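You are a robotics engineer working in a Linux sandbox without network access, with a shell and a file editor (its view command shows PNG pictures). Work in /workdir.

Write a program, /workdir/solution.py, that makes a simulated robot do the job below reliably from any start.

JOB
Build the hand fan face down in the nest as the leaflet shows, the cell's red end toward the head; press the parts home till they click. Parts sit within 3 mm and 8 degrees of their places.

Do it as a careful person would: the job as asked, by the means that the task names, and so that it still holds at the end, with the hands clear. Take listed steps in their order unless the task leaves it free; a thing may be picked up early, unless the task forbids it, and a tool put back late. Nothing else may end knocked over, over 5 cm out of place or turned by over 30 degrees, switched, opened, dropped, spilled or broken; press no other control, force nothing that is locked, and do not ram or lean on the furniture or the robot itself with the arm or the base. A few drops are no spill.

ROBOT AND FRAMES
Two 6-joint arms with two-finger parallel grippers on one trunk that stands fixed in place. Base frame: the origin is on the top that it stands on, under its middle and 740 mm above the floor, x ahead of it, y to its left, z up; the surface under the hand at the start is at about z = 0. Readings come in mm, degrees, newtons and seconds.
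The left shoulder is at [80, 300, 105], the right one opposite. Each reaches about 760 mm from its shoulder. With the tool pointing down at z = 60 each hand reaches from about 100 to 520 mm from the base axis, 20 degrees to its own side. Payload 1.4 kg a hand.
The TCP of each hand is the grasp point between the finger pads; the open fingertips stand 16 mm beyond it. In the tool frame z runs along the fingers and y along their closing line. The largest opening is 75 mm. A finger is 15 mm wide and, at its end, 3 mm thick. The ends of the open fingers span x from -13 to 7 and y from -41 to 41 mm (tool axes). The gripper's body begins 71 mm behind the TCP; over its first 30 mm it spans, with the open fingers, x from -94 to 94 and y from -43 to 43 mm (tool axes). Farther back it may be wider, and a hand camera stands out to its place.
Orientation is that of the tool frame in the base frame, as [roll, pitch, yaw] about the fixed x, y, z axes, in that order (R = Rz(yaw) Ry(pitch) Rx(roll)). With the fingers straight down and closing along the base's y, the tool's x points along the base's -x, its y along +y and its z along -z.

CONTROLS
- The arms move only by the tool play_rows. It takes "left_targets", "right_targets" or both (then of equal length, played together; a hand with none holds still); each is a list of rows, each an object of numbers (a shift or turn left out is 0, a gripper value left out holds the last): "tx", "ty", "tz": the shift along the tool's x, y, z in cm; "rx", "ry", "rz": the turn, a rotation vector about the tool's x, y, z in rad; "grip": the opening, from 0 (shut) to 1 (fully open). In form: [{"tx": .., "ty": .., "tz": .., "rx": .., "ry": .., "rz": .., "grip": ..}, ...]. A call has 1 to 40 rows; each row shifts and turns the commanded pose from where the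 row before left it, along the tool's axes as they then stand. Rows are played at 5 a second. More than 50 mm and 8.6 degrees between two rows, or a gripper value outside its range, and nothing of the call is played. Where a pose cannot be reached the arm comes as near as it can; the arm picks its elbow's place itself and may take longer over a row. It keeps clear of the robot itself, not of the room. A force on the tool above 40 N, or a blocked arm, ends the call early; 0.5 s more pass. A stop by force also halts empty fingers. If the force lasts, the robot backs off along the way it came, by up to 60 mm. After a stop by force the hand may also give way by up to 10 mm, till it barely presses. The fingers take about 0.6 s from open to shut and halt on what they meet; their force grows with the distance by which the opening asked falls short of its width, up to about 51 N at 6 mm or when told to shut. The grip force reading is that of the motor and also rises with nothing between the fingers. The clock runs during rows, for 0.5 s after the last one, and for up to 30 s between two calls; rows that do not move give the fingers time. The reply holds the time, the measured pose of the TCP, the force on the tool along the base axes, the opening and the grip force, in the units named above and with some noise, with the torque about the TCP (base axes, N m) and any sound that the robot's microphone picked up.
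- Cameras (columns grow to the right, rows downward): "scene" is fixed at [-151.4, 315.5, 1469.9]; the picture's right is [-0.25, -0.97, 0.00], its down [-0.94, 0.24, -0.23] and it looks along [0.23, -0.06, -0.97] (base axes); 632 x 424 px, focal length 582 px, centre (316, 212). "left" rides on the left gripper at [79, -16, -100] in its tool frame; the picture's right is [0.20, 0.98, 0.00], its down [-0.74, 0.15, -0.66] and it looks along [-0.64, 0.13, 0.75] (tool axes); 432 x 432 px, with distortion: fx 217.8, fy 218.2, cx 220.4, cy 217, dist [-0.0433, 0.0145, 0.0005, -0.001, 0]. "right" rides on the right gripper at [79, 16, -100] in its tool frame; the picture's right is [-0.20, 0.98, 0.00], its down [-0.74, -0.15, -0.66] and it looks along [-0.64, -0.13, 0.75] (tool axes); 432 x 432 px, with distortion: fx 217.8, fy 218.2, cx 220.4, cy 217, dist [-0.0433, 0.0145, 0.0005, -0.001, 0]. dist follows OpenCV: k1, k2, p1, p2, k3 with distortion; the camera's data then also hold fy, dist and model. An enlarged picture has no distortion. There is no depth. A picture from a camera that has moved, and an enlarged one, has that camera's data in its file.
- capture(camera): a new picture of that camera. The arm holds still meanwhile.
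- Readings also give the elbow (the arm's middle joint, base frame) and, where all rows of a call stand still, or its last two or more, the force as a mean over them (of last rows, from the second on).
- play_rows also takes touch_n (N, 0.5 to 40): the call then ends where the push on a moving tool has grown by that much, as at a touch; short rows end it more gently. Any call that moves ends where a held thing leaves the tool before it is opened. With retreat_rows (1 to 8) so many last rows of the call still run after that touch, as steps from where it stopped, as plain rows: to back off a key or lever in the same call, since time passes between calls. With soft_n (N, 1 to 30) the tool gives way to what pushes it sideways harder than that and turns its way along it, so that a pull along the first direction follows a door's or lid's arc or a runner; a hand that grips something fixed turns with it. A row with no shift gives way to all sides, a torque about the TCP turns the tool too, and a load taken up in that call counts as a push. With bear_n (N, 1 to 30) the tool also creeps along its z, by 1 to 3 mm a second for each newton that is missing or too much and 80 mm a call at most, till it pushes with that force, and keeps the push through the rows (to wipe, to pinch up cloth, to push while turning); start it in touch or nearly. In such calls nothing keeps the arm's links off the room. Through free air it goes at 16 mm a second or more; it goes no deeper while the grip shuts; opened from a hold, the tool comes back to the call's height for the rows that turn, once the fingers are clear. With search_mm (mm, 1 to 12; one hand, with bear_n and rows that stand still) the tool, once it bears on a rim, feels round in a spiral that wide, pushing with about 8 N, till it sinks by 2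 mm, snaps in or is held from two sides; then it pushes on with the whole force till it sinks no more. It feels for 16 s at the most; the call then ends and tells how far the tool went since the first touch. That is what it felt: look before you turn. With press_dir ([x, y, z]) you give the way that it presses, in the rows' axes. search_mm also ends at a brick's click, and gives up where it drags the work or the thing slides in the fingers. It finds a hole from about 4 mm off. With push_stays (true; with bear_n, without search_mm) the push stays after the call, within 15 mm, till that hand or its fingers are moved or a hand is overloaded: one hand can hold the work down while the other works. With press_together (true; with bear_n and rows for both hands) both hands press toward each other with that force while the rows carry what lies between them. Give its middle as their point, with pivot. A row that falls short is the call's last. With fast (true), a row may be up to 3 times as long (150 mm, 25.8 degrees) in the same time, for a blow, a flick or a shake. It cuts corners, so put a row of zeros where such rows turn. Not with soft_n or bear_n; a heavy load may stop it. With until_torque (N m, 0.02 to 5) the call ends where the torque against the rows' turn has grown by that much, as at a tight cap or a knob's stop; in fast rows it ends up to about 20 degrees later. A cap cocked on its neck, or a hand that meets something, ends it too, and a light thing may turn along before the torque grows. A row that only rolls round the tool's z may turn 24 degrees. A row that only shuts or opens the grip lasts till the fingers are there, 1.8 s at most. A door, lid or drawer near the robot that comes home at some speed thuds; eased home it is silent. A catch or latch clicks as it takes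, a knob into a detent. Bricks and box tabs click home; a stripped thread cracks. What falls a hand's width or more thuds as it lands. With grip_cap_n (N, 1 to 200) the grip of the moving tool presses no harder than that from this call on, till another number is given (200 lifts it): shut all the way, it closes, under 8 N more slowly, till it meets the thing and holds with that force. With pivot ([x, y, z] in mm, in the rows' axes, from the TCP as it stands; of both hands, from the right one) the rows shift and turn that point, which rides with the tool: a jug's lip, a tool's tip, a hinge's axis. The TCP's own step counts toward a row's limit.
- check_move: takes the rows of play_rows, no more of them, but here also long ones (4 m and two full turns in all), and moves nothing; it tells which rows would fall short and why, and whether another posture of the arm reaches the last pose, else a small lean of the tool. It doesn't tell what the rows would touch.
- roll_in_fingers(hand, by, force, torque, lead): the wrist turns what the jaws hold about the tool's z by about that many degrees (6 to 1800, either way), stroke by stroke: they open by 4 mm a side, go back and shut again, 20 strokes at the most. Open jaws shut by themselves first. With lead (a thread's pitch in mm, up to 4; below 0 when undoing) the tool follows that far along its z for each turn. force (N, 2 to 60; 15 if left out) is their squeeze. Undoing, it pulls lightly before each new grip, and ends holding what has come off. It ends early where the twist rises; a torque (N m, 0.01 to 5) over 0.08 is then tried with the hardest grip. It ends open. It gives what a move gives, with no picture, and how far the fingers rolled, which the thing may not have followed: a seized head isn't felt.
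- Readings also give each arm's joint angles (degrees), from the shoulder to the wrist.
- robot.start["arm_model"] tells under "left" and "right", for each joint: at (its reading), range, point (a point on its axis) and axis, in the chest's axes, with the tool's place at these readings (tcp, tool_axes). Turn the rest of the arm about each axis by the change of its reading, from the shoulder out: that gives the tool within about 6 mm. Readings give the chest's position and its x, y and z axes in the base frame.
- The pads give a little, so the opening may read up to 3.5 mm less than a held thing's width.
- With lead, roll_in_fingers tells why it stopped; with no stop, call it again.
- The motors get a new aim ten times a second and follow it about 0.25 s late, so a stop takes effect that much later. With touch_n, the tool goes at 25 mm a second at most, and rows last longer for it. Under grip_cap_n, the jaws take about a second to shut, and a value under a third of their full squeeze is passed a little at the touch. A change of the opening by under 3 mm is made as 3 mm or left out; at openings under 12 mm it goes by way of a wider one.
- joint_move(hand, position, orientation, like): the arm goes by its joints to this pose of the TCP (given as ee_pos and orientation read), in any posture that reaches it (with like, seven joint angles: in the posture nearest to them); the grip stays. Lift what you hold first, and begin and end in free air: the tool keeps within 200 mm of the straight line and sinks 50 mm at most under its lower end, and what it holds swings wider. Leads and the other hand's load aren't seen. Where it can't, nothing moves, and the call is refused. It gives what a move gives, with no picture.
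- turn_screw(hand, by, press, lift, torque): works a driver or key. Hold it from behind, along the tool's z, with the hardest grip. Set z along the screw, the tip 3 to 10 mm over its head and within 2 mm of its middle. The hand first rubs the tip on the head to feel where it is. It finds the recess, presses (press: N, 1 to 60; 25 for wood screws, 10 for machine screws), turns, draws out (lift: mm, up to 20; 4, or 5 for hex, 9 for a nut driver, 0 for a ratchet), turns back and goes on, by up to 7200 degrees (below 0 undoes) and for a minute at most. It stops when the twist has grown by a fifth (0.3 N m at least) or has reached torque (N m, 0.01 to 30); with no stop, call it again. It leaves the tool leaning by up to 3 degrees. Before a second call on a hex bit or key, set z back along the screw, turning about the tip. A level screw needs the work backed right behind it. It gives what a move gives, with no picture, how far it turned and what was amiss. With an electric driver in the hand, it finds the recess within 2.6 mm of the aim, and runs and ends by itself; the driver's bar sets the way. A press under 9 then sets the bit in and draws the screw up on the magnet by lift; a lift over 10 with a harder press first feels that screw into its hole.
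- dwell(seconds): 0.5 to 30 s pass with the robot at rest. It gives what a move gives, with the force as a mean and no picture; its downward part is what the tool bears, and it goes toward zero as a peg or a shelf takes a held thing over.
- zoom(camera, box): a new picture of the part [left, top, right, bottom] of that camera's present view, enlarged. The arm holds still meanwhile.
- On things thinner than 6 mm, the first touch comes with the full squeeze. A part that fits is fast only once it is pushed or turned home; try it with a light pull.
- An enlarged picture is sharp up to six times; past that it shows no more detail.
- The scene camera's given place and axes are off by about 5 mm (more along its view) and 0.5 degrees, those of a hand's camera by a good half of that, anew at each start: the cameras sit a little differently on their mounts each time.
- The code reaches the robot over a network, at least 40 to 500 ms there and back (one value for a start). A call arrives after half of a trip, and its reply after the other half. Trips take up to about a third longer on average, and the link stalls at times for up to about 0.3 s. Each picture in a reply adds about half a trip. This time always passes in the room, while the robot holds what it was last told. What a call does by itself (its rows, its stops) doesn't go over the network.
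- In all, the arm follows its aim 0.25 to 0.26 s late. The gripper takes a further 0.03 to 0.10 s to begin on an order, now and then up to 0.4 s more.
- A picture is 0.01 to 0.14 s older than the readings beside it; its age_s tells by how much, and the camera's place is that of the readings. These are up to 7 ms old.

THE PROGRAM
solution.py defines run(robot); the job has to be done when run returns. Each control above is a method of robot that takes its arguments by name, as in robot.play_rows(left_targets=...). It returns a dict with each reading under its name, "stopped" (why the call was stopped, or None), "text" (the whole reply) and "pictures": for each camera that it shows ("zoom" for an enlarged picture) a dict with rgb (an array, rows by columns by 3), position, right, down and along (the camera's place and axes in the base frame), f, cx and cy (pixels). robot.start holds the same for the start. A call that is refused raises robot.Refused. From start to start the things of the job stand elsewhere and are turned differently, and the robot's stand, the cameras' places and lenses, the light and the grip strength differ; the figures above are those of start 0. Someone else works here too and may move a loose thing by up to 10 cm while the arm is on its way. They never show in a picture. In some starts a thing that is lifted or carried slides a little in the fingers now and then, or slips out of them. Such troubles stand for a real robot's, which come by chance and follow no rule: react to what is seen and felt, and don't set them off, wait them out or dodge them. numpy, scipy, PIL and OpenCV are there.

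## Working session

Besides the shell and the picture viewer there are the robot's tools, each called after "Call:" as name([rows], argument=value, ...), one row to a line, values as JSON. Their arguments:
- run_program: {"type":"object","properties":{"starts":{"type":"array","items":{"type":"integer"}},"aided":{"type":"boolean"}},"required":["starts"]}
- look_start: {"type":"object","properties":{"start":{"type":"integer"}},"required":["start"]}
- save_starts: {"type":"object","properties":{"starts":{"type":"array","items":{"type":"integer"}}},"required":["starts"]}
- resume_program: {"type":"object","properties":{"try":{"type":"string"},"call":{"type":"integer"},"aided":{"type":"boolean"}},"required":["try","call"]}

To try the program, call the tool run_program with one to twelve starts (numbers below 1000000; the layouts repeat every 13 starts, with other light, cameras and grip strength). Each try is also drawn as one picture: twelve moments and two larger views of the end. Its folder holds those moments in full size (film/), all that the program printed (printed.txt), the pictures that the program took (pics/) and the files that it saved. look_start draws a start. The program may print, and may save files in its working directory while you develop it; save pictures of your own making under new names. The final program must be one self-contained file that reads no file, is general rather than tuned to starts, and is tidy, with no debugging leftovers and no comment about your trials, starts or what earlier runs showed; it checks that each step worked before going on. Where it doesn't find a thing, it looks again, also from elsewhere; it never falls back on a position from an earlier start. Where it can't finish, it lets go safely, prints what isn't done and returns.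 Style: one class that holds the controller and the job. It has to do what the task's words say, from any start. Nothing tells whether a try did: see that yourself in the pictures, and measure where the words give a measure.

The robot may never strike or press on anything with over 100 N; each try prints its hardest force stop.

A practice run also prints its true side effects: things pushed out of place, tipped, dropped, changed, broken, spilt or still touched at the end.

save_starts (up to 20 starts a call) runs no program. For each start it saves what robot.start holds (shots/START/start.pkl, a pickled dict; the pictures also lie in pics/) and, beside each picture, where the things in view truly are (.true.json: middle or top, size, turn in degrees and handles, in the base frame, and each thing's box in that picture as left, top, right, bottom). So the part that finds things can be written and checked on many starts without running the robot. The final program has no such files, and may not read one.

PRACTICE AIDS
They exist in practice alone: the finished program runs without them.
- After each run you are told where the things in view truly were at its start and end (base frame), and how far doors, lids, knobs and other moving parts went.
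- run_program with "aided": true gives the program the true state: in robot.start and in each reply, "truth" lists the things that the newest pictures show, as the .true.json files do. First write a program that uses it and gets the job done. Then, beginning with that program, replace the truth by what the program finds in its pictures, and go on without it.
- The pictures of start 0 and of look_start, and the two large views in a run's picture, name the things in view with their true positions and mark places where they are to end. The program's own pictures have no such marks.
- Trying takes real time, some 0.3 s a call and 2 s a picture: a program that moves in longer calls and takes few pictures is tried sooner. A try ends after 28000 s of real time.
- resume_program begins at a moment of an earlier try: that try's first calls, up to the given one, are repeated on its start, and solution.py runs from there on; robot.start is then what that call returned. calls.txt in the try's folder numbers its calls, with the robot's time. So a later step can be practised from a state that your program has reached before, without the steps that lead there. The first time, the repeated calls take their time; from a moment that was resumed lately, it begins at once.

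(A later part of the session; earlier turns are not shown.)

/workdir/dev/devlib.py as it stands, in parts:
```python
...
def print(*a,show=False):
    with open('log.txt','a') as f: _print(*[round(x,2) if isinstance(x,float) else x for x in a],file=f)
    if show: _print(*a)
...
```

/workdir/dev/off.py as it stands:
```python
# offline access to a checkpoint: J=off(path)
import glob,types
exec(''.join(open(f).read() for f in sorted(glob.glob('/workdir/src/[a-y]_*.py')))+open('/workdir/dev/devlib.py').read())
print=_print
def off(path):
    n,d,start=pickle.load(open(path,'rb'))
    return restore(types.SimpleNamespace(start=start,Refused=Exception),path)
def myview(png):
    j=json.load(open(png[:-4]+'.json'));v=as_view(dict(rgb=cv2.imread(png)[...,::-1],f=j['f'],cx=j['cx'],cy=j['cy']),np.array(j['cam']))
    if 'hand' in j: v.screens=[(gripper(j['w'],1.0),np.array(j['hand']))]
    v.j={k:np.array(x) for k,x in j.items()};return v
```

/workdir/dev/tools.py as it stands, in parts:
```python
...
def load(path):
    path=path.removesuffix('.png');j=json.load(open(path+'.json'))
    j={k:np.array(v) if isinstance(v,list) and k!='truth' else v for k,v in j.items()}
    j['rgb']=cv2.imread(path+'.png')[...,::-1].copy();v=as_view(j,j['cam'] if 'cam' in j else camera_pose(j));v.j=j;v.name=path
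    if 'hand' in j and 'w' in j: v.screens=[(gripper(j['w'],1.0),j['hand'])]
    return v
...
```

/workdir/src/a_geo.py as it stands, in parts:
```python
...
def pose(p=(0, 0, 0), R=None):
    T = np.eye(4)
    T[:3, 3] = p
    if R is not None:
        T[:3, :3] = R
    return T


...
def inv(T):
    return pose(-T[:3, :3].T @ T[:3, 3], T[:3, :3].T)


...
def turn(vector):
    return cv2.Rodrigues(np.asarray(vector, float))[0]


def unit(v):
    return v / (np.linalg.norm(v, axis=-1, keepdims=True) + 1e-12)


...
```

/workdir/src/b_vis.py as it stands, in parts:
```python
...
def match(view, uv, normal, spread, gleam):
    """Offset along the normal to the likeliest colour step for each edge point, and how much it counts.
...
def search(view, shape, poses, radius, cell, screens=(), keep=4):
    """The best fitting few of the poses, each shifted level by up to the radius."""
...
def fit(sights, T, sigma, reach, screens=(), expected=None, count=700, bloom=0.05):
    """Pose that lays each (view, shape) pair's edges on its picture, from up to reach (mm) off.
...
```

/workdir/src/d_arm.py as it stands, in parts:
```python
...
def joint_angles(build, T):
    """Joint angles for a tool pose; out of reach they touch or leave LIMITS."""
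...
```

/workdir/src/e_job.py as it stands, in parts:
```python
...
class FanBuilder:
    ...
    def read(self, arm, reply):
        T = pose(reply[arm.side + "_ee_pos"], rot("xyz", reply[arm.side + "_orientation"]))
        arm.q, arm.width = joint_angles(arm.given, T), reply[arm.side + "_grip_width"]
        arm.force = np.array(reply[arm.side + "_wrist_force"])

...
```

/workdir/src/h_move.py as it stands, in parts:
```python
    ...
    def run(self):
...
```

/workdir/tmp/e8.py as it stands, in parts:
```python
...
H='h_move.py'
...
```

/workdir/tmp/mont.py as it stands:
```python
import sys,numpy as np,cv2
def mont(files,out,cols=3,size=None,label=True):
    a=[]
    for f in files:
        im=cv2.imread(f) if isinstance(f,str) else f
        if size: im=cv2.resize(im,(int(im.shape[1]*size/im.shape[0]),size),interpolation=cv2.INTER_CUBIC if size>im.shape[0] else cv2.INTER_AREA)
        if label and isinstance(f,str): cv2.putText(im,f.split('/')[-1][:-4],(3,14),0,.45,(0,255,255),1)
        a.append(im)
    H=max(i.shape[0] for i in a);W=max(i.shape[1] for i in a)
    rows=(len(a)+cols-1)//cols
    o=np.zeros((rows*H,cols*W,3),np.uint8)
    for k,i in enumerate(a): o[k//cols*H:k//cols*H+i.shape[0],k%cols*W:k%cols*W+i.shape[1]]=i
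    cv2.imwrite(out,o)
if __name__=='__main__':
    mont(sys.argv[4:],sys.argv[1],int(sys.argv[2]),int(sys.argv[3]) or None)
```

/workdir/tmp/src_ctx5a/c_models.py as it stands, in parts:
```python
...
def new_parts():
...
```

View /workdir/tmp/m.png

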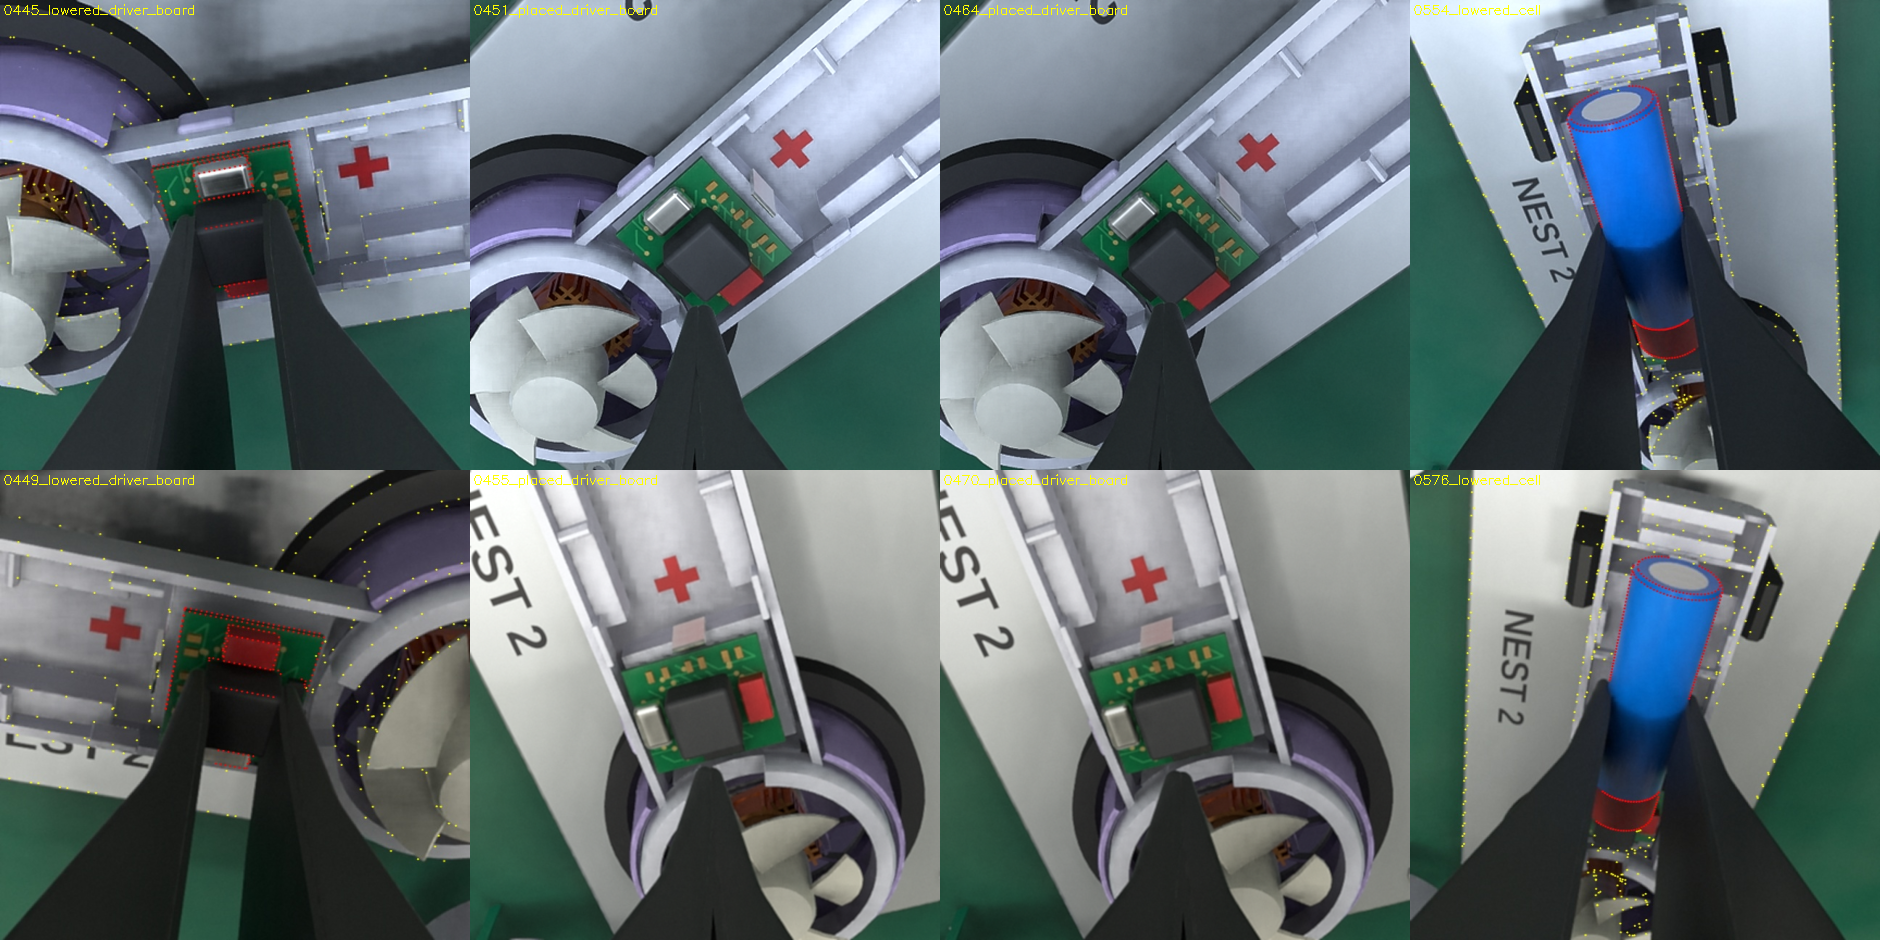

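```bash
cd /workdir && cat > tmp/stalls.py <<'E'
import re,glob,sys,collections
R=collections.defaultdict(list)
num=lambda s:[float(x) for x in re.findall(r'-?\d+\.\d*',s)]
for d in sorted(sum((glob.glob(a) for a in sys.argv[1:]),[])):
    L=[l.rstrip() for l in open(d+'/log.txt') if 'settle' not in l]
    bad=False
    for i,l in enumerate(L):
        if l.startswith('plan'): part=re.split(' left| right',l[5:])[0];bad=False
        if 'SLID' in l: bad=True
        if l.startswith('  start'): st=num(l)
        if l.startswith('  lowered') and not bad:
            g=num(l);R[part].append('%s:(%.1f %.1f|%.1f %.1f %.1f|%.1f %.1f %.1f)'%(d[-2:],*st[:2],*st[3:6],*g[:3]))
for p,v in R.items(): print(p,' '.join(v))
E
python3 tmp/stalls.py 'runs/036_*'; cat src/d_arm.py | sed -n 1,100p
```

```text
front housing 13:(-1.2 1.4|-0.4 0.2 6.8|0.2 -0.4 0.2) 14:(-0.7 0.8|-0.1 -0.1 6.5|0.4 0.4 -0.5) 15:(1.0 0.5|0.4 -0.3 6.4|-0.8 0.3 0.4) 16:(-0.6 0.9|-0.5 0.6 8.3|0.2 -0.5 0.1) 17:(0.2 0.5|-0.5 -0.3 5.9|-0.1 -0.8 0.2) 18:(0.6 1.0|-0.5 0.1 5.1|-0.7 -0.0 -0.1) 19:(0.2 0.6|-0.7 -1.0 5.1|0.8 0.5 -0.2) 20:(1.5 0.4|-0.2 -0.1 6.0|-0.1 0.4 0.2) 22:(-0.1 0.6|-0.6 0.1 7.5|0.6 0.2 0.2) 23:(0.2 0.5|-0.3 -0.3 5.6|-0.6 -0.3 0.6) 24:(0.5 0.7|0.6 0.4 6.3|-0.5 -0.1 0.6)
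cooler tile 13:(0.7 -0.0|-0.3 0.3 5.3|-0.0 0.4 5.0) 14:(0.5 0.6|-0.2 -0.3 4.9|-0.2 -0.3 4.9) 15:(0.8 -0.1|0.6 -0.3 6.3|0.8 0.3 6.0) 15:(0.6 0.5|0.4 0.4 5.9|0.3 -0.2 5.8) 15:(0.2 -0.0|-0.2 -0.0 6.5|-0.5 -0.8 5.8) 15:(0.7 -0.6|0.4 -0.5 6.5|0.8 0.4 6.1) 15:(0.6 -0.3|0.3 0.2 6.7|0.7 0.2 6.4) 15:(0.3 -0.3|0.8 -0.2 5.7|0.8 -0.9 5.7) 16:(0.5 0.5|0.2 0.8 5.3|0.6 0.6 5.6) 16:(0.5 0.7|-0.2 0.6 5.0|0.3 0.2 5.2) 17:(0.9 -0.7|0.4 -0.6 4.8|0.4 -0.6 4.8) 18:(0.7 -0.2|0.6 -0.0 6.9|0.1 -0.3 4.3) 19:(0.7 -0.3|0.9 0.1 5.0|1.7 0.0 5.1) 20:(0.6 -0.5|0.4 0.4 5.7|0.5 -0.7 4.9) 22:(0.3 -0.1|-0.4 0.2 4.6|-0.4 0.2 4.6) 24:(-0.1 -0.9|0.5 -0.6 6.3|0.7 -0.3 4.9)
heat sink 13:(0.4 -0.3|0.2 -0.1 1.2|-0.1 -0.8 0.7) 14:(0.7 0.9|0.1 -0.0 0.8|0.1 0.5 0.6) 15:(0.3 0.5|-0.4 0.3 2.2|0.3 0.7 0.8) 16:(0.8 0.3|-0.1 0.4 0.9|0.2 0.3 0.8) 17:(0.2 -0.4|-0.4 0.6 1.8|0.8 0.5 0.6) 18:(0.9 -0.2|0.1 0.1 1.9|0.3 0.5 0.9) 19:(0.6 -0.1|-0.3 -0.3 1.4|0.3 0.2 1.3) 20:(0.7 -0.3|0.0 -0.4 2.1|0.8 0.0 0.4) 22:(0.4 -0.2|-0.2 -0.3 1.7|0.3 -0.7 1.0) 23:(-0.5 -0.8|0.5 -0.7 2.9|0.3 -0.2 1.0) 24:(0.3 -0.3|-0.7 -0.2 1.0|-0.1 0.5 0.7)
motor 13:(0.4 -0.6|-1.2 -0.6 4.7|1.1 0.3 0.9) 15:(0.5 0.2|-0.0 -0.3 4.7|0.2 0.1 0.9) 16:(1.0 -0.0|0.1 0.2 4.9|0.0 0.2 0.6) 17:(0.4 0.2|0.5 -0.3 7.5|-0.4 0.7 4.1) 17:(0.7 -0.1|-0.4 -0.0 4.8|1.6 -0.3 -0.0) 17:(0.4 -0.1|0.2 0.1 10.1|0.1 -0.0 9.9) 18:(0.5 -0.1|-0.7 0.4 4.4|-0.3 0.4 0.8) 19:(0.5 0.7|0.1 0.5 5.0|0.0 0.2 0.7) 20:(0.9 -0.2|0.6 -0.4 3.5|-0.2 0.2 -0.1) 22:(0.5 -0.2|-0.5 -0.9 4.3|0.5 -0.1 1.0) 23:(0.4 -1.1|0.4 -0.6 6.2|-0.3 -0.7 0.7)
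rotor 15:(-0.9 0.5|-1.6 0.3 6.0|0.9 0.4 1.2) 16:(0.3 0.7|-0.3 -0.0 4.6|0.5 0.1 0.4) 17:(1.4 0.9|1.0 0.2 4.9|1.4 0.2 4.8) 17:(0.5 0.5|-0.1 -0.1 8.1|0.5 0.0 4.9) 17:(-0.0 0.5|-0.1 -0.3 6.0|-0.1 0.1 5.6) 17:(-0.5 0.9|-0.4 -0.7 4.4|-0.4 -0.0 0.6) 18:(0.6 0.1|-0.0 -0.1 6.5|-0.8 0.4 0.9) 19:(0.5 0.1|0.1 0.3 7.5|0.3 0.3 0.7) 20:(0.6 0.3|0.3 0.4 6.6|-0.7 0.1 0.6)
frame 15:(0.3 1.2|-0.3 -0.2 1.8|0.1 -1.0 -0.2) 16:(-1.7 0.5|0.0 -0.6 0.2|-0.4 -1.2 -0.2) 17:(0.4 0.6|-0.5 -0.3 2.1|-0.3 -0.7 -0.6) 18:(0.4 0.9|-0.1 0.1 2.5|-0.7 0.0 -0.3) 19:(0.2 1.0|-0.1 -0.0 0.3|-0.2 0.2 0.0) 20:(0.6 0.9|-0.6 -1.1 0.4|-0.2 -1.1 -0.2)
driver board 15:(-0.7 1.0|-0.6 0.8 6.4|-0.1 -1.1 1.2) 16:(-0.9 0.6|0.8 -0.7 3.8|-1.1 1.4 2.0) 16:(-0.4 1.0|0.6 -0.1 3.9|0.1 -0.2 2.6) 17:(-0.3 0.8|-0.3 0.0 6.4|-0.5 0.8 1.1) 18:(0.3 0.5|-0.3 0.2 5.1|-0.1 -0.1 2.3) 19:(0.7 0.8|-0.9 -0.2 3.5|-0.4 -0.1 1.0) 20:(0.4 1.0|-0.5 0.1 5.3|1.4 -0.0 1.7) 20:(0.5 0.2|-0.0 -0.8 3.4|-0.4 -0.5 1.1)
cell 15:(0.6 0.6|-0.4 -0.5 11.2|-0.2 0.8 5.3) 16:(-0.6 0.6|0.7 -1.1 10.5|0.6 -1.1 10.2) 16:(-0.4 0.8|1.1 -0.6 9.9|0.6 -0.7 10.3) 16:(-0.5 0.5|0.4 -1.2 9.8|-0.0 -0.8 10.1) 16:(-0.6 0.8|1.0 -0.8 9.9|0.5 -0.3 4.6) 17:(0.3 1.2|-0.9 0.2 10.1|-0.7 0.1 4.5) 20:(1.4 0.6|0.8 -0.8 11.1|1.1 -0.9 10.5) 20:(0.2 0.2|-0.6 -1.0 10.6|-0.5 -0.4 11.1) 20:(0.5 -0.3|-0.2 -1.2 10.5|-1.1 -0.4 10.5) 20:(0.8 0.5|-0.2 -0.6 11.0|-0.7 -0.3 4.9)
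wire loop 15:(0.5 1.0|-0.4 -0.3 2.8|0.1 -0.4 2.1) 16:(-1.3 0.5|0.2 -0.7 2.2|0.0 -0.2 1.0) 17:(0.0 0.6|-0.1 0.1 2.8|0.4 0.5 1.9)
cell clamp 16:(-0.7 0.4|0.3 -1.1 1.7|0.4 -0.2 -0.1) 17:(0.2 0.4|0.3 0.0 2.3|-0.4 1.9 -1.6) 19:(0.2 0.8|-0.5 -0.6 1.1|-0.7 0.6 -0.1) 20:(0.4 0.8|-0.2 -0.3 1.3|-0.0 1.7 -0.9)
back shell 16:(-0.7 0.9|0.3 0.4 -0.2|-0.0 -0.6 -1.1) 17:(0.3 0.5|0.2 -0.6 3.4|-0.1 -0.6 0.0) 20:(0.4 0.8|-0.4 -0.1 0.8|-0.4 -1.2 -0.9)
grille 16:(0.4 0.3|-0.4 0.4 3.8|0.8 -0.5 -1.1) 17:(0.1 0.3|0.5 0.0 5.1|-0.1 0.1 -1.0) 20:(0.3 0.1|-0.8 -0.5 5.6|0.4 0.1 -1.1)
trim ring 16:(0.4 -0.1|-0.8 0.3 1.3|-0.1 -0.4 1.1) 17:(-0.7 0.2|-0.8 0.4 3.6|-1.0 0.7 2.3) 17:(0.0 0.2|0.6 -0.5 2.0|2.1 0.1 1.2)


# ---------------------------------------------------------------- the arms

SHOULDER = (20.0, 105.0)
LINKS = np.array([264.0, 252.25, 74.0])
ELBOW_SET = 13.76
WRIST_TO_TCP = np.array([44.0, 0.0, 166.3])
LIMITS = np.array([(-148, 148), (-88, 118), (22, 175), (-88, 88), (-88, 88), (-118, 118)], float)
FRICTION = np.array([0.21, 0.55, 0.5, 0.31, 0.41, 0.37])
BACKLASH = np.array([0.15, 0, 0, 0.05, 0.05, 0])
STIFFNESS = np.array([80, 80, 80, 10, 10, 10]) * 1000 * (np.pi / 180) ** 2


def arm_chain(build, q):
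    """Shoulder, elbow, wrist pitch joint and wrist centre for the joint angles q.

    The build tells where the arm stands and how the tool sits on its flange."""
    pitch = np.radians([q[1], q[1] + q[2] - ELBOW_SET, q[1] + q[2] + q[3]])
    out = np.cumsum([SHOULDER[0], *LINKS * np.sin(pitch)])
    up = np.cumsum([SHOULDER[1], *LINKS * np.cos(pitch)])
    return apply(build.stand, np.array([out * np.cos(np.radians(q[0])), out * np.sin(np.radians(q[0])), up]).T)


def tool_pose(build, q):
    a = np.radians(q)
    R = build.stand[:3, :3] @ turn([0, 0, a[0]]) @ turn([0, a[1:4].sum(), 0]) @ turn([a[4], 0, 0]) @ turn([0, 0, a[5]])
    return pose(arm_chain(build, q)[-1] + R @ WRIST_TO_TCP, R) @ build.flange


def joint_angles(build, T):
    """Joint angles for a tool pose; out of reach they touch or leave LIMITS."""
    T = inv(build.stand) @ T @ inv(build.flange)
    x, y, z = T[:3, 3] - T[:3, :3] @ WRIST_TO_TCP
    swing = np.arctan2(y, x)
    M = turn([0, 0, -swing]) @ T[:3, :3]
    pitch = np.arctan2(M[0, 2], M[2, 2]) % (2 * np.pi)
    out, up = np.hypot(x, y) - SHOULDER[0] - LINKS[2] * np.sin(pitch), z - SHOULDER[1] - LINKS[2] * np.cos(pitch)
    a, b = LINKS[:2]
    bend = np.arccos(min(max((out ** 2 + up ** 2 - a ** 2 - b ** 2) / (2 * a * b), -1), 1))
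    bend = max(bend, np.radians(LIMITS[2, 0] - ELBOW_SET))
    shoulder = np.arctan2(out, up) - np.arctan2(b * np.sin(bend), a + b * np.cos(bend))
    elbow = bend + np.radians(ELBOW_SET)
    return np.degrees([swing, shoulder, elbow, pitch - shoulder - elbow, -np.arcsin(min(max(M[1, 2], -1), 1)),
                       np.arctan2(M[1, 0], M[1, 1])])


def jacobian(build, q, point):
    """How a point that rides with the tool moves for a degree of each joint."""
    local = apply(inv(tool_pose(build, q)), point)
    return np.array([apply(tool_pose(build, q + d), local) - point for d in np.eye(6) / 100]).T * 100


def room_in_joints(q):
    return min((q - LIMITS[:, 0]).min(), (LIMITS[:, 1] - q).min())


def straight(A, B, step, turn_step=6.0):
    """Poses from A (left out) to B along a straight line."""
    d = offset(A, B)
    n = int(max(np.linalg.norm(d[:3]) / step, np.degrees(np.linalg.norm(d[3:])) / turn_step)) + 1
    return [nudged(A, d * k / n) for k in range(1, n + 1)]


def grid(xs, ys, zs):
    return np.stack(np.meshgrid(xs, ys, zs), -1).reshape(-1, 3)


def finger_points():
    """Points on one finger, with its inner face at y = 0."""
    points = []
    for d in (0, 1.5, 3, 5, 7, 9, 12, 15, 19, 23, 28, 34, 41, 50, 58, 67, 76):
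        back, inner, outer = (np.interp(d, FINGER[:, 0], FINGER[:, k]) for k in (1, 2, 3))
        back = min(back, -6.3 - 0.94 * d)
        points.append(grid(np.linspace(back, 6.5, 9 + (d > 8) * 5), np.linspace(inner, outer, 3), [TIP - d]))
    return np.vstack(points)


FINGER_POINTS = finger_points()
BALL = unit(np.array([p for p in grid(*[(-1, -0.4, 0.4, 1)] * 3) if np.abs(p).max() == 1]))
HAND_POINTS = np.vstack([grid([20, 40, 58, 79, 100], [-36, -12, 12, 36], [-84, -125]),
                         *[BALL * 38 + [-44, 0, z] for z in (-125, -166)]])
BODY_POINTS = grid(np.linspace(-94, 8, 8), np.linspace(-1, 1, 9), [-60, -95])


def arm_points(build, q, T, width):
    """Points on the hand's body, the wrist and the forearm."""
    _, elbow, pitch_joint, wrist = arm_chain(build, q)
    outward = np.cross(pitch_joint - wrist, [np.sin(np.radians(q[0])), -np.cos(np.radians(q[0])), 0]) / LINKS[2]
    balls = [wrist + 45 * outward, pitch_joint, *[pitch_joint + (elbow - pitch_joint) * s for s in (0.25, 0.5)]]
    body = BODY_POINTS * [1, max(45, width / 2 + 28), 1]
    return np.vstack([apply(T, HAND_POINTS), apply(T, body), *[BALL * 42 + p for p in balls]])


def room_from_self(arm, q, T, width):
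    """How far the hand is from the limit that the robot keeps round the arm's own foot and upper arm."""
    finger = FINGER_POINTS[::4] + [0, width / 2, 0]
    body = grid([-94, -64, -35, -6], [-44, 0, 44], [-60, -95])
    points = apply(T, np.vstack([finger, finger * [1, -1, 1], body, [77.5, -16 * arm.outward, -115]]))
    radii = np.append(np.zeros(len(points) - 1), 17)
```

```bash
cd /workdir && cat > tmp/firsts.py <<'E'
import re,glob,sys,collections
R=collections.defaultdict(list)
num=lambda s:[float(x) for x in re.findall(r'-?\d+\.\d*',s)]
for d in sorted(sum((glob.glob(a) for a in sys.argv[1:]),[])):
    L=[l.rstrip() for l in open(d+'/log.txt') if 'settle' not in l and '#' not in l]
    for i,l in enumerate(L):
        if l.startswith('plan'): part=re.split(' left| right',l[5:])[0]+(' R'+l.split()[-1] if 'relay' in l else '')
        if l.startswith('  grip') and L[i-1].startswith('  sight') and L[i+1].startswith('  in hand'):
            s=num(L[i-1]);g=num(L[i+1]);R[part].append('%s:(z%.1f f%.1f|%.1f %.1f r%.0f%s)'%(d[-2:],s[2],s[-1],g[0],g[2],g[4],'!'*('SLID' in L[i+1])))
for p,v in sorted(R.items()): print(p,' '.join(v))
E
python3 tmp/firsts.py 'runs/036_*'; grep -h SLID runs/03[2-5]*/log.txt | head; d=runs/036_start15;e=runs/036_start19; python3 tmp/mont.py tmp/m.png 4 470 $d/my/*sight_cell_clamp.png $d/my/*held_cell_clamp.png $e/my/*sight_cell_clamp.png $e/my/*held_cell_clamp.png $(ls $d/my/*sight_motor.png|head -1) $(ls $d/my/*held_motor.png|head -1) $e/my/*held_cell.png $(ls $e/my/*hover_cell.png|head -1)
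```

```text
back shell 16:(z-0.0 f-0.1|0.9 -0.2 r0) 17:(z-0.1 f-0.1|-0.9 -0.1 r-0) 20:(z1.3 f1.2|-0.5 -0.2 r-0)
back shell R15 20:(z0.2 f0.3|0.0 0.0 r0)
cell 15:(z-2.1 f-2.4|-0.6 -0.4 r-0) 16:(z-0.7 f-0.8|1.0 -0.1 r0) 17:(z-2.3 f-2.5|-1.9 -0.2 r0) 19:(z-1.9 f-2.2|-0.4 -0.1 r-0) 20:(z-1.2 f-1.4|0.6 -0.2 r0)
cell R0 15:(z-1.3 f-1.4|0.1 -0.1 r0) 17:(z0.7 f0.9|-0.1 0.1 r0)
cell clamp 15:(z-0.6 f-1.1|0.3 -2.3 r0!) 16:(z-1.4 f-1.9|-0.3 -0.3 r-0) 17:(z-1.6 f-2.2|-2.2 -0.5 r-0) 19:(z0.3 f0.5|-2.5 -0.6 r-0) 20:(z-0.7 f-1.1|-0.3 -0.3 r-0)
cell clamp R0 20:(z-0.5 f-0.4|0.9 -0.0 r3)
cell clamp R15 17:(z-0.7 f-0.8|0.3 -2.4 r2!)
cooler tile 13:(z-0.2 f-0.0|-1.7 -0.1 r-1) 14:(z0.2 f0.5|-0.9 -0.1 r-1) 15:(z-0.8 f-0.8|1.1 0.1 r-0) 16:(z-1.0 f-1.4|-1.1 -0.1 r-1) 17:(z-0.4 f-0.8|-0.7 -0.1 r-1) 18:(z0.2 f0.5|-1.3 -0.1 r-1) 19:(z-0.4 f-0.4|-0.8 -0.1 r-1) 20:(z0.6 f0.8|-0.5 -0.0 r-1) 22:(z-0.6 f-0.6|0.3 0.1 r-1) 23:(z-0.8 f-1.4|-5.3 6.3 r-4!) 24:(z-0.4 f-0.2|0.4 0.0 r-0)
driver board 15:(z-0.3 f-0.2|-0.0 -0.0 r0) 16:(z-0.4 f-0.8|-0.2 -0.0 r-0) 17:(z0.0 f0.3|-0.1 -0.0 r0) 18:(z0.5 f0.2|0.1 0.1 r1) 18:(z0.1 f0.3|-1.2 -0.1 r-1) 19:(z-0.0 f0.2|-0.8 -0.1 r1) 20:(z0.1 f0.3|1.2 0.0 r-1)
frame 15:(z0.7 f0.7|-2.6 -0.7 r-0) 16:(z1.4 f1.6|0.0 -0.2 r-0) 17:(z1.5 f1.6|-1.7 -0.1 r0) 18:(z1.1 f1.3|-1.6 0.0 r0) 19:(z0.1 f0.0|-1.2 -0.1 r-0) 20:(z1.4 f1.5|-0.4 -0.4 r0)
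frame R0 15:(z0.8 f0.8|-1.1 -0.2 r-0)
frame R15 20:(z1.1 f2.2|-0.8 0.1 r-0)
frame R28 18:(z1.4 f1.9|-1.3 -0.0 r-0)
front housing 13:(z-0.2 f-0.1|-2.0 -0.5 r-0) 14:(z0.5 f0.6|-1.6 -0.4 r-0) 15:(z-0.3 f-0.5|0.1 -0.4 r-0) 16:(z1.8 f2.0|0.1 0.0 r0) 17:(z1.1 f1.2|-0.5 -0.1 r-0) 18:(z-0.7 f-0.9|-2.1 -0.6 r-0) 19:(z-0.0 f-0.1|-0.9 -0.5 r-0) 20:(z-0.1 f-0.0|-1.3 -0.4 r0) 22:(z-0.9 f-0.9|-1.8 -0.6 r0) 23:(z-0.1 f0.0|-0.3 0.0 r-0) 24:(z0.5 f0.4|0.2 0.1 r0)
front housing R15 15:(z0.2 f0.1|-0.4 -0.1 r-0) 17:(z1.4 f1.6|-1.4 -0.3 r-0)
grille 16:(z0.1 f0.0|-0.2 -0.2 r-0) 17:(z-0.5 f-0.6|-1.7 -0.3 r0) 20:(z-1.0 f-1.1|0.2 -0.1 r-0)
heat sink 13:(z0.0 f-0.3|-1.0 -0.1 r0) 14:(z-0.1 f-0.0|-0.0 -0.0 r-0) 15:(z1.3 f1.8|-0.6 -0.2 r-0) 16:(z0.6 f0.9|-0.1 -0.1 r0) 17:(z0.5 f0.8|-0.1 -0.1 r0) 18:(z0.6 f1.0|-0.7 -0.1 r-0) 19:(z0.3 f1.0|-0.7 -0.2 r-0) 20:(z-0.1 f-0.5|1.0 -0.0 r-0) 22:(z0.4 f0.7|-3.0 -0.4 r-0) 23:(z0.2 f-0.1|-0.6 -0.1 r0) 24:(z-0.4 f0.1|0.6 0.1 r-0)
motor 13:(z-0.5 f-0.4|-0.4 -0.1 r-0) 15:(z-0.3 f-0.2|-0.2 -0.1 r-0) 16:(z-0.5 f-0.4|0.3 -0.0 r0) 17:(z0.1 f0.5|0.1 -0.1 r-0) 18:(z-0.8 f-0.9|-1.0 -0.1 r0) 19:(z-0.2 f0.1|-0.5 -0.1 r0) 20:(z0.4 f0.9|-1.0 -0.2 r0) 22:(z-0.1 f0.3|0.4 0.0 r0) 23:(z-0.3 f-0.1|-0.4 -0.1 r0)
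motor R0 17:(z-0.0 f0.3|-0.1 -0.1 r0) 18:(z0.0 f-0.5|-0.6 -0.1 r0) 20:(z-0.1 f0.2|0.7 -3.1 r0!)
motor R15 15:(z-0.2 f-0.1|0.2 -2.4 r-0!)
motor R30 16:(z0.2 f0.5|-1.5 -0.3 r0)
motor R31 13:(z0.8 f0.7|-2.2 -0.0 r1) 15:(z0.5 f1.1|0.3 -0.0 r-0) 16:(z-0.0 f-0.2|0.3 -0.0 r-0) 17:(z1.1 f1.3|-1.3 -0.2 r-1) 18:(z-0.0 f-0.2|-0.4 -0.2 r-0) 19:(z-0.1 f0.2|-1.9 -0.3 r0) 20:(z0.4 f0.6|0.4 0.0 r-0) 22:(z1.3 f2.9|0.2 -0.1 r0) 23:(z1.9 f4.2|0.8 -0.0 r0)
rotor 15:(z2.2 f3.1|-1.4 -0.2 r-1) 16:(z0.3 f0.5|0.3 0.1 r0) 17:(z-0.2 f-0.1|-0.6 -0.1 r-0) 18:(z-0.1 f0.0|-0.4 0.1 r-0) 19:(z0.2 f0.4|-0.6 -0.0 r-1) 20:(z2.8 f3.9|-0.9 -0.2 r-1)
trim ring 16:(z0.7 f0.8|0.3 0.0 r-0) 17:(z-0.5 f-0.5|-0.7 -0.3 r0) 20:(z0.3 f0.4|1.0 -1.2 r0!)
wire loop 15:(z0.1 f1.0|1.7 -2.7 r4!) 15:(z0.1 f1.0|0.0 0.0 r0) 15:(z0.2 f1.2|0.0 0.0 r0) 16:(z-0.1 f-1.4|0.3 0.0 r1) 17:(z-0.1 f-1.6|-0.5 0.0 r-0) 19:(z-0.1 f-1.6|-0.6 0.0 r0) 20:(z0.2 f3.7|-1.1 1.9 r10!)
  in hand [ -7.46   1.5    5.68   0.01 -30.12   0.26] 0.62 0.75 SLID
  in hand [ -7.63   1.01  11.04   0.16 -15.41  -1.66] 0.47 0.64 SLID
  in hand [ -1.66   0.32   1.68  -0.73 -14.65   0.08] 0.62 0.71 SLID
  in hand [ 0.01  0.13 -0.86 -0.17 -0.05 -0.44] 0.44 285.0 0.48 349.65 SLID
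```

View /workdir/tmp/m.png

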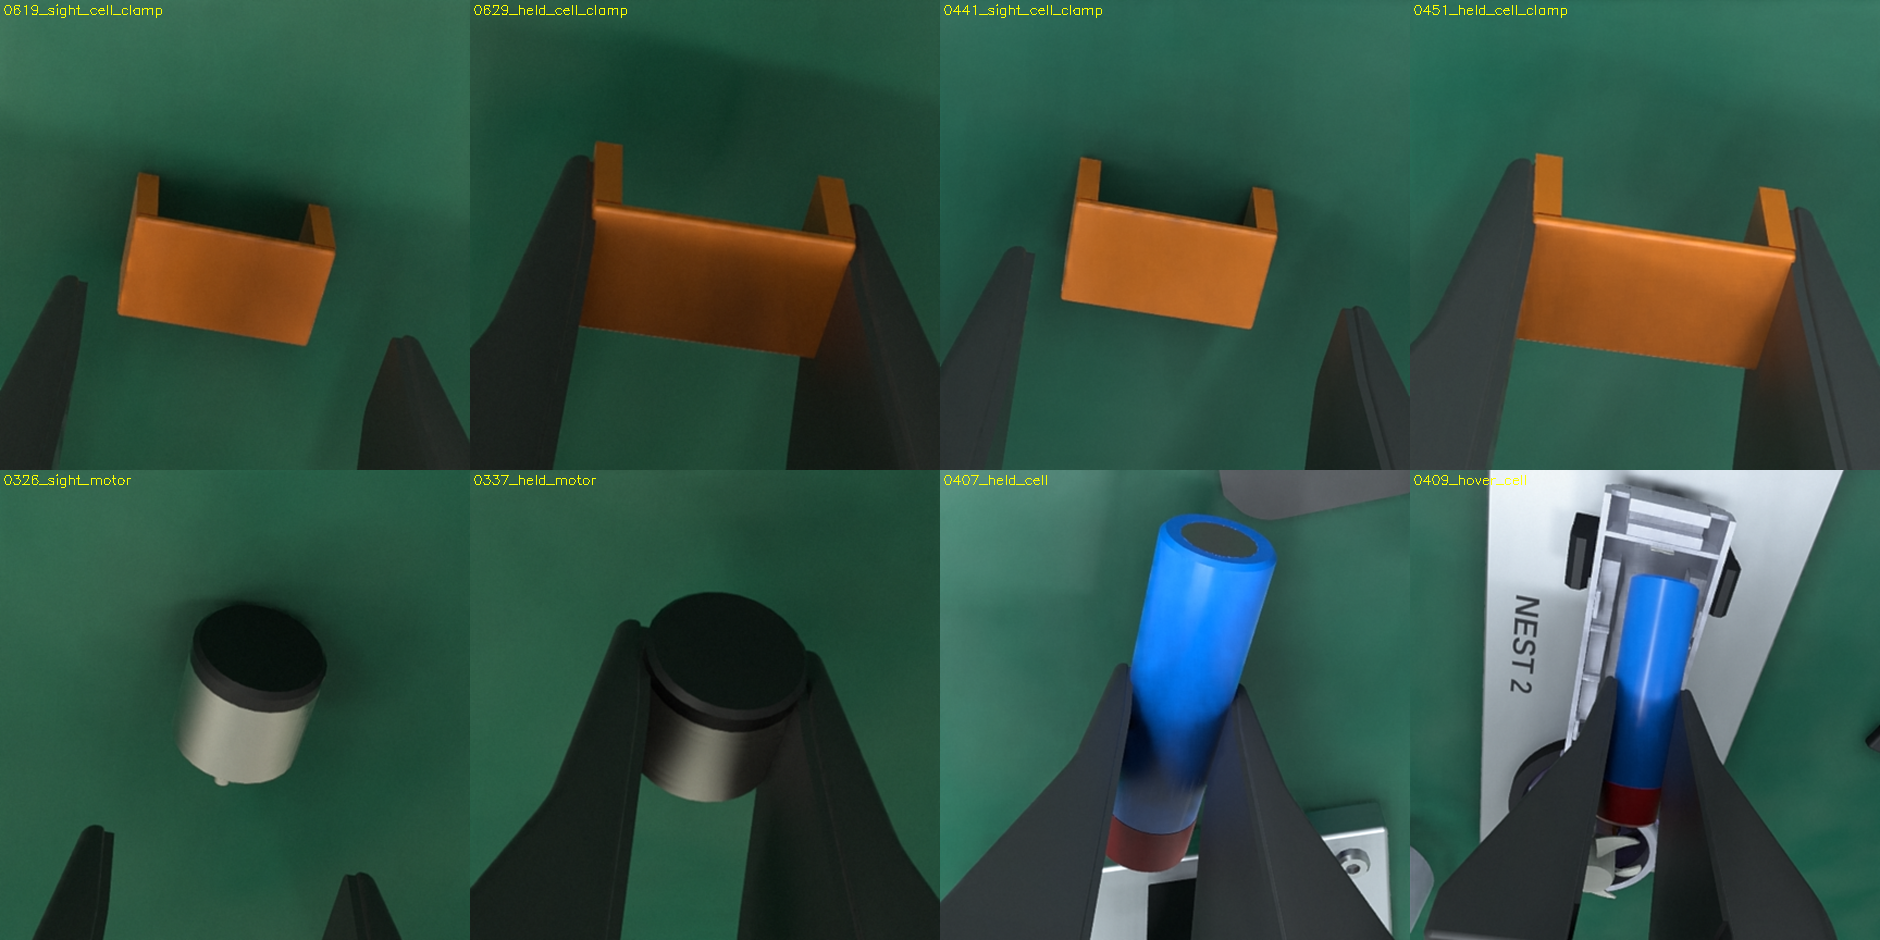

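```bash
cd /workdir && cat > dev/cases.py <<'E'
# picks(runs) -> list of picks with their pictures and the poses before / after the first look
import re
num=lambda s:np.array([float(x) for x in re.findall(r'-?\d+\.\d*',s)])
def picks(pattern):
    for d in sorted(glob.glob(pattern)):
        L=[l.rstrip() for l in open(d+'/log.txt') if 'settle' not in l and '#' not in l]
        for i,l in enumerate(L):
            m=re.match(r'== checkpoint (\d+) over (.*) t ',l)
            if not m or not L[i-1].startswith('  in hand'): continue
            n,name=int(m[1]),m[2].replace(' ','_');cp=f'{d}/cp_{n:04d}_over_{name}.pk'
            _,D,start=pickle.load(open(cp,'rb'));A=next(a for a in D['arms'] if a.load)
            files=sorted(glob.glob(d+'/my/*.png'));no=lambda f:int(os.path.basename(f)[:4])
            earlier=[f for f in files if no(f)<=n];later=[]
            for f in files:
                if no(f)>n:
                    if not re.search('hover|lowered',f): break
                    later.append(f)
            o=num(L[i-1])[:6]/[1,1,1,57,57,57];after=A.load.pose
            before=pose(after[:3,3]-o[:3],turn(-o[3:])@after[:3,:3])
            yield SimpleNamespace(run=d,n=n,name=m[2],cp=cp,arm=A,D=D,after=after,before=before,held=earlier[-1],sight=earlier[-2] if L[i-3].startswith('  sight') else None,later=later,slid='SLID' in L[i-1],sightline=L[i-3],grasp=A.load.grasp)
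E
cat > tmp/an1.py <<'E'
exec(open('dev/off.py').read());exec(open('dev/cases.py').read())
P={p.name:p for p in new_parts()}
for c in picks('runs/036_*'):
    if c.name not in('front housing','frame','back shell','trim ring','cell') or not c.sight: continue
    part=P[c.name];v=myview(c.held);H=v.j['hand']
    f=fit([(v,part.shape)],H@c.after,[5,5,5,2,2,2],.6,bloom=.1)
    s=num(c.sightline);sv=myview(c.sight);los=unit(sv.j['hand'][:3,3]+[0,0,-45]-sv.T[:3,3]);
    corr=inv(H)[:3,:3]@(los*(s[-1]-s[2])/los[2])
    d=(inv(H)@f.T)[:3,3]-c.before[:3,3]-corr
    rad=unit(H[:2,3]-c.arm.base);w=H[:3,:3]@d
    print(c.run[-2:],c.name.ljust(14),'hand',d,'radial %.1f tang %.1f z %.1f'%(w[:2]@rad,rad[0]*w[1]-rad[1]*w[0],w[2]),'r %.0f roll %.0f'%(np.linalg.norm(H[:2,3]-c.arm.base),joint_angles(c.arm.build,H)[5]),'freez',s[-1])
E
python3 tmp/an1.py | sort -k2,3
```

```text
16 back shell     hand [ 1.05 -0.98 -0.6 ] radial 1.2 tang -0.9 z 0.5 r 302 roll -98 freez -0.06
17 back shell     hand [-1.08  1.25 -0.2 ] radial -1.5 tang 0.6 z 0.3 r 453 roll -106 freez -0.12
20 back shell     hand [-0.45  0.9  -0.48] radial -0.9 tang 0.3 z 0.5 r 309 roll -94 freez 1.21
15 cell           hand [-0.31  0.21 -0.83] radial 0.3 tang -0.3 z 0.8 r 245 roll 71 freez -2.36
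16 cell           hand [ 1.09 -0.24 -0.31] radial -0.6 tang 0.9 z 0.3 r 324 roll 63 freez -0.79
17 cell           hand [-1.85  0.17 -0.35] radial 1.8 tang -0.2 z 0.4 r 197 roll 12 freez -2.51
19 cell           hand [-0.29  0.22 -0.37] radial 0.1 tang 0.4 z 0.4 r 128 roll -30 freez -2.17
20 cell           hand [ 0.85  0.24 -0.64] radial -0.8 tang -0.3 z 0.6 r 157 roll -28 freez -1.37
15 frame          hand [-2.58  0.1  -1.03] radial 0.3 tang 2.6 z 1.0 r 240 roll -72 freez 0.74
16 frame          hand [-0.22 -0.19  0.02] radial 0.3 tang 0.1 z -0.0 r 432 roll -52 freez 1.61
17 frame          hand [-1.63 -0.61 -0.35] radial -0.5 tang 1.7 z 0.4 r 187 roll -114 freez 1.55
18 frame          hand [-1.8  -0.31  0.22] radial -0.4 tang 1.8 z -0.2 r 270 roll -105 freez 1.31
19 frame          hand [-1.15 -0.04 -0.18] radial 1.1 tang -0.3 z 0.2 r 324 roll 11 freez 0.01
20 frame          hand [-0.4   0.31 -0.59] radial -0.4 tang 0.3 z 0.6 r 298 roll -91 freez 1.46
13 front housing  hand [-1.92  0.41 -0.65] radial 1.8 tang -0.9 z 0.7 r 269 roll 34 freez -0.13
14 front housing  hand [-1.45 -0.06 -0.63] radial -0.5 tang 1.4 z 0.6 r 446 roll -107 freez 0.63
15 front housing  hand [ 0.35  0.47 -0.86] radial 0.5 tang 0.2 z 0.9 r 288 roll 94 freez -0.48
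16 front housing  hand [-0.06 -0.06  0.25] radial -0.1 tang 0.0 z -0.3 r 499 roll 87 freez 2.0
17 front housing  hand [-0.59  0.15  0.04] radial 0.5 tang 0.3 z -0.0 r 253 roll -12 freez 1.21
18 front housing  hand [-1.66  0.03 -1.29] radial 1.6 tang -0.6 z 1.3 r 315 roll 19 freez -0.93
19 front housing  hand [-0.42  0.04 -1.09] radial 0.4 tang 0.2 z 1.1 r 153 roll -21 freez -0.14
20 front housing  hand [-0.93  0.11 -0.86] radial -0.2 tang 0.9 z 0.9 r 361 roll -89 freez -0.01
22 front housing  hand [-1.46  0.07 -1.04] radial -0.6 tang -1.3 z 1.0 r 295 roll 110 freez -0.93
23 front housing  hand [-0.37  0.03  0.15] radial 0.3 tang -0.1 z -0.2 r 171 roll 9 freez 0.02
24 front housing  hand [0.25 0.07 0.01] radial 0.0 tang -0.3 z -0.0 r 384 roll -103 freez 0.36
16 trim ring      hand [0.32 0.06 0.09] radial -0.3 tang 0.0 z -0.1 r 251 roll -6 freez 0.75
17 trim ring      hand [-0.51 -0.08 -0.6 ] radial 0.0 tang 0.5 z 0.6 r 377 roll -91 freez -0.52
20 trim ring      hand [ 1.09  0.02 -1.35] radial -1.1 tang 0.0 z 1.3 r 392 roll 0 freez 0.4
```

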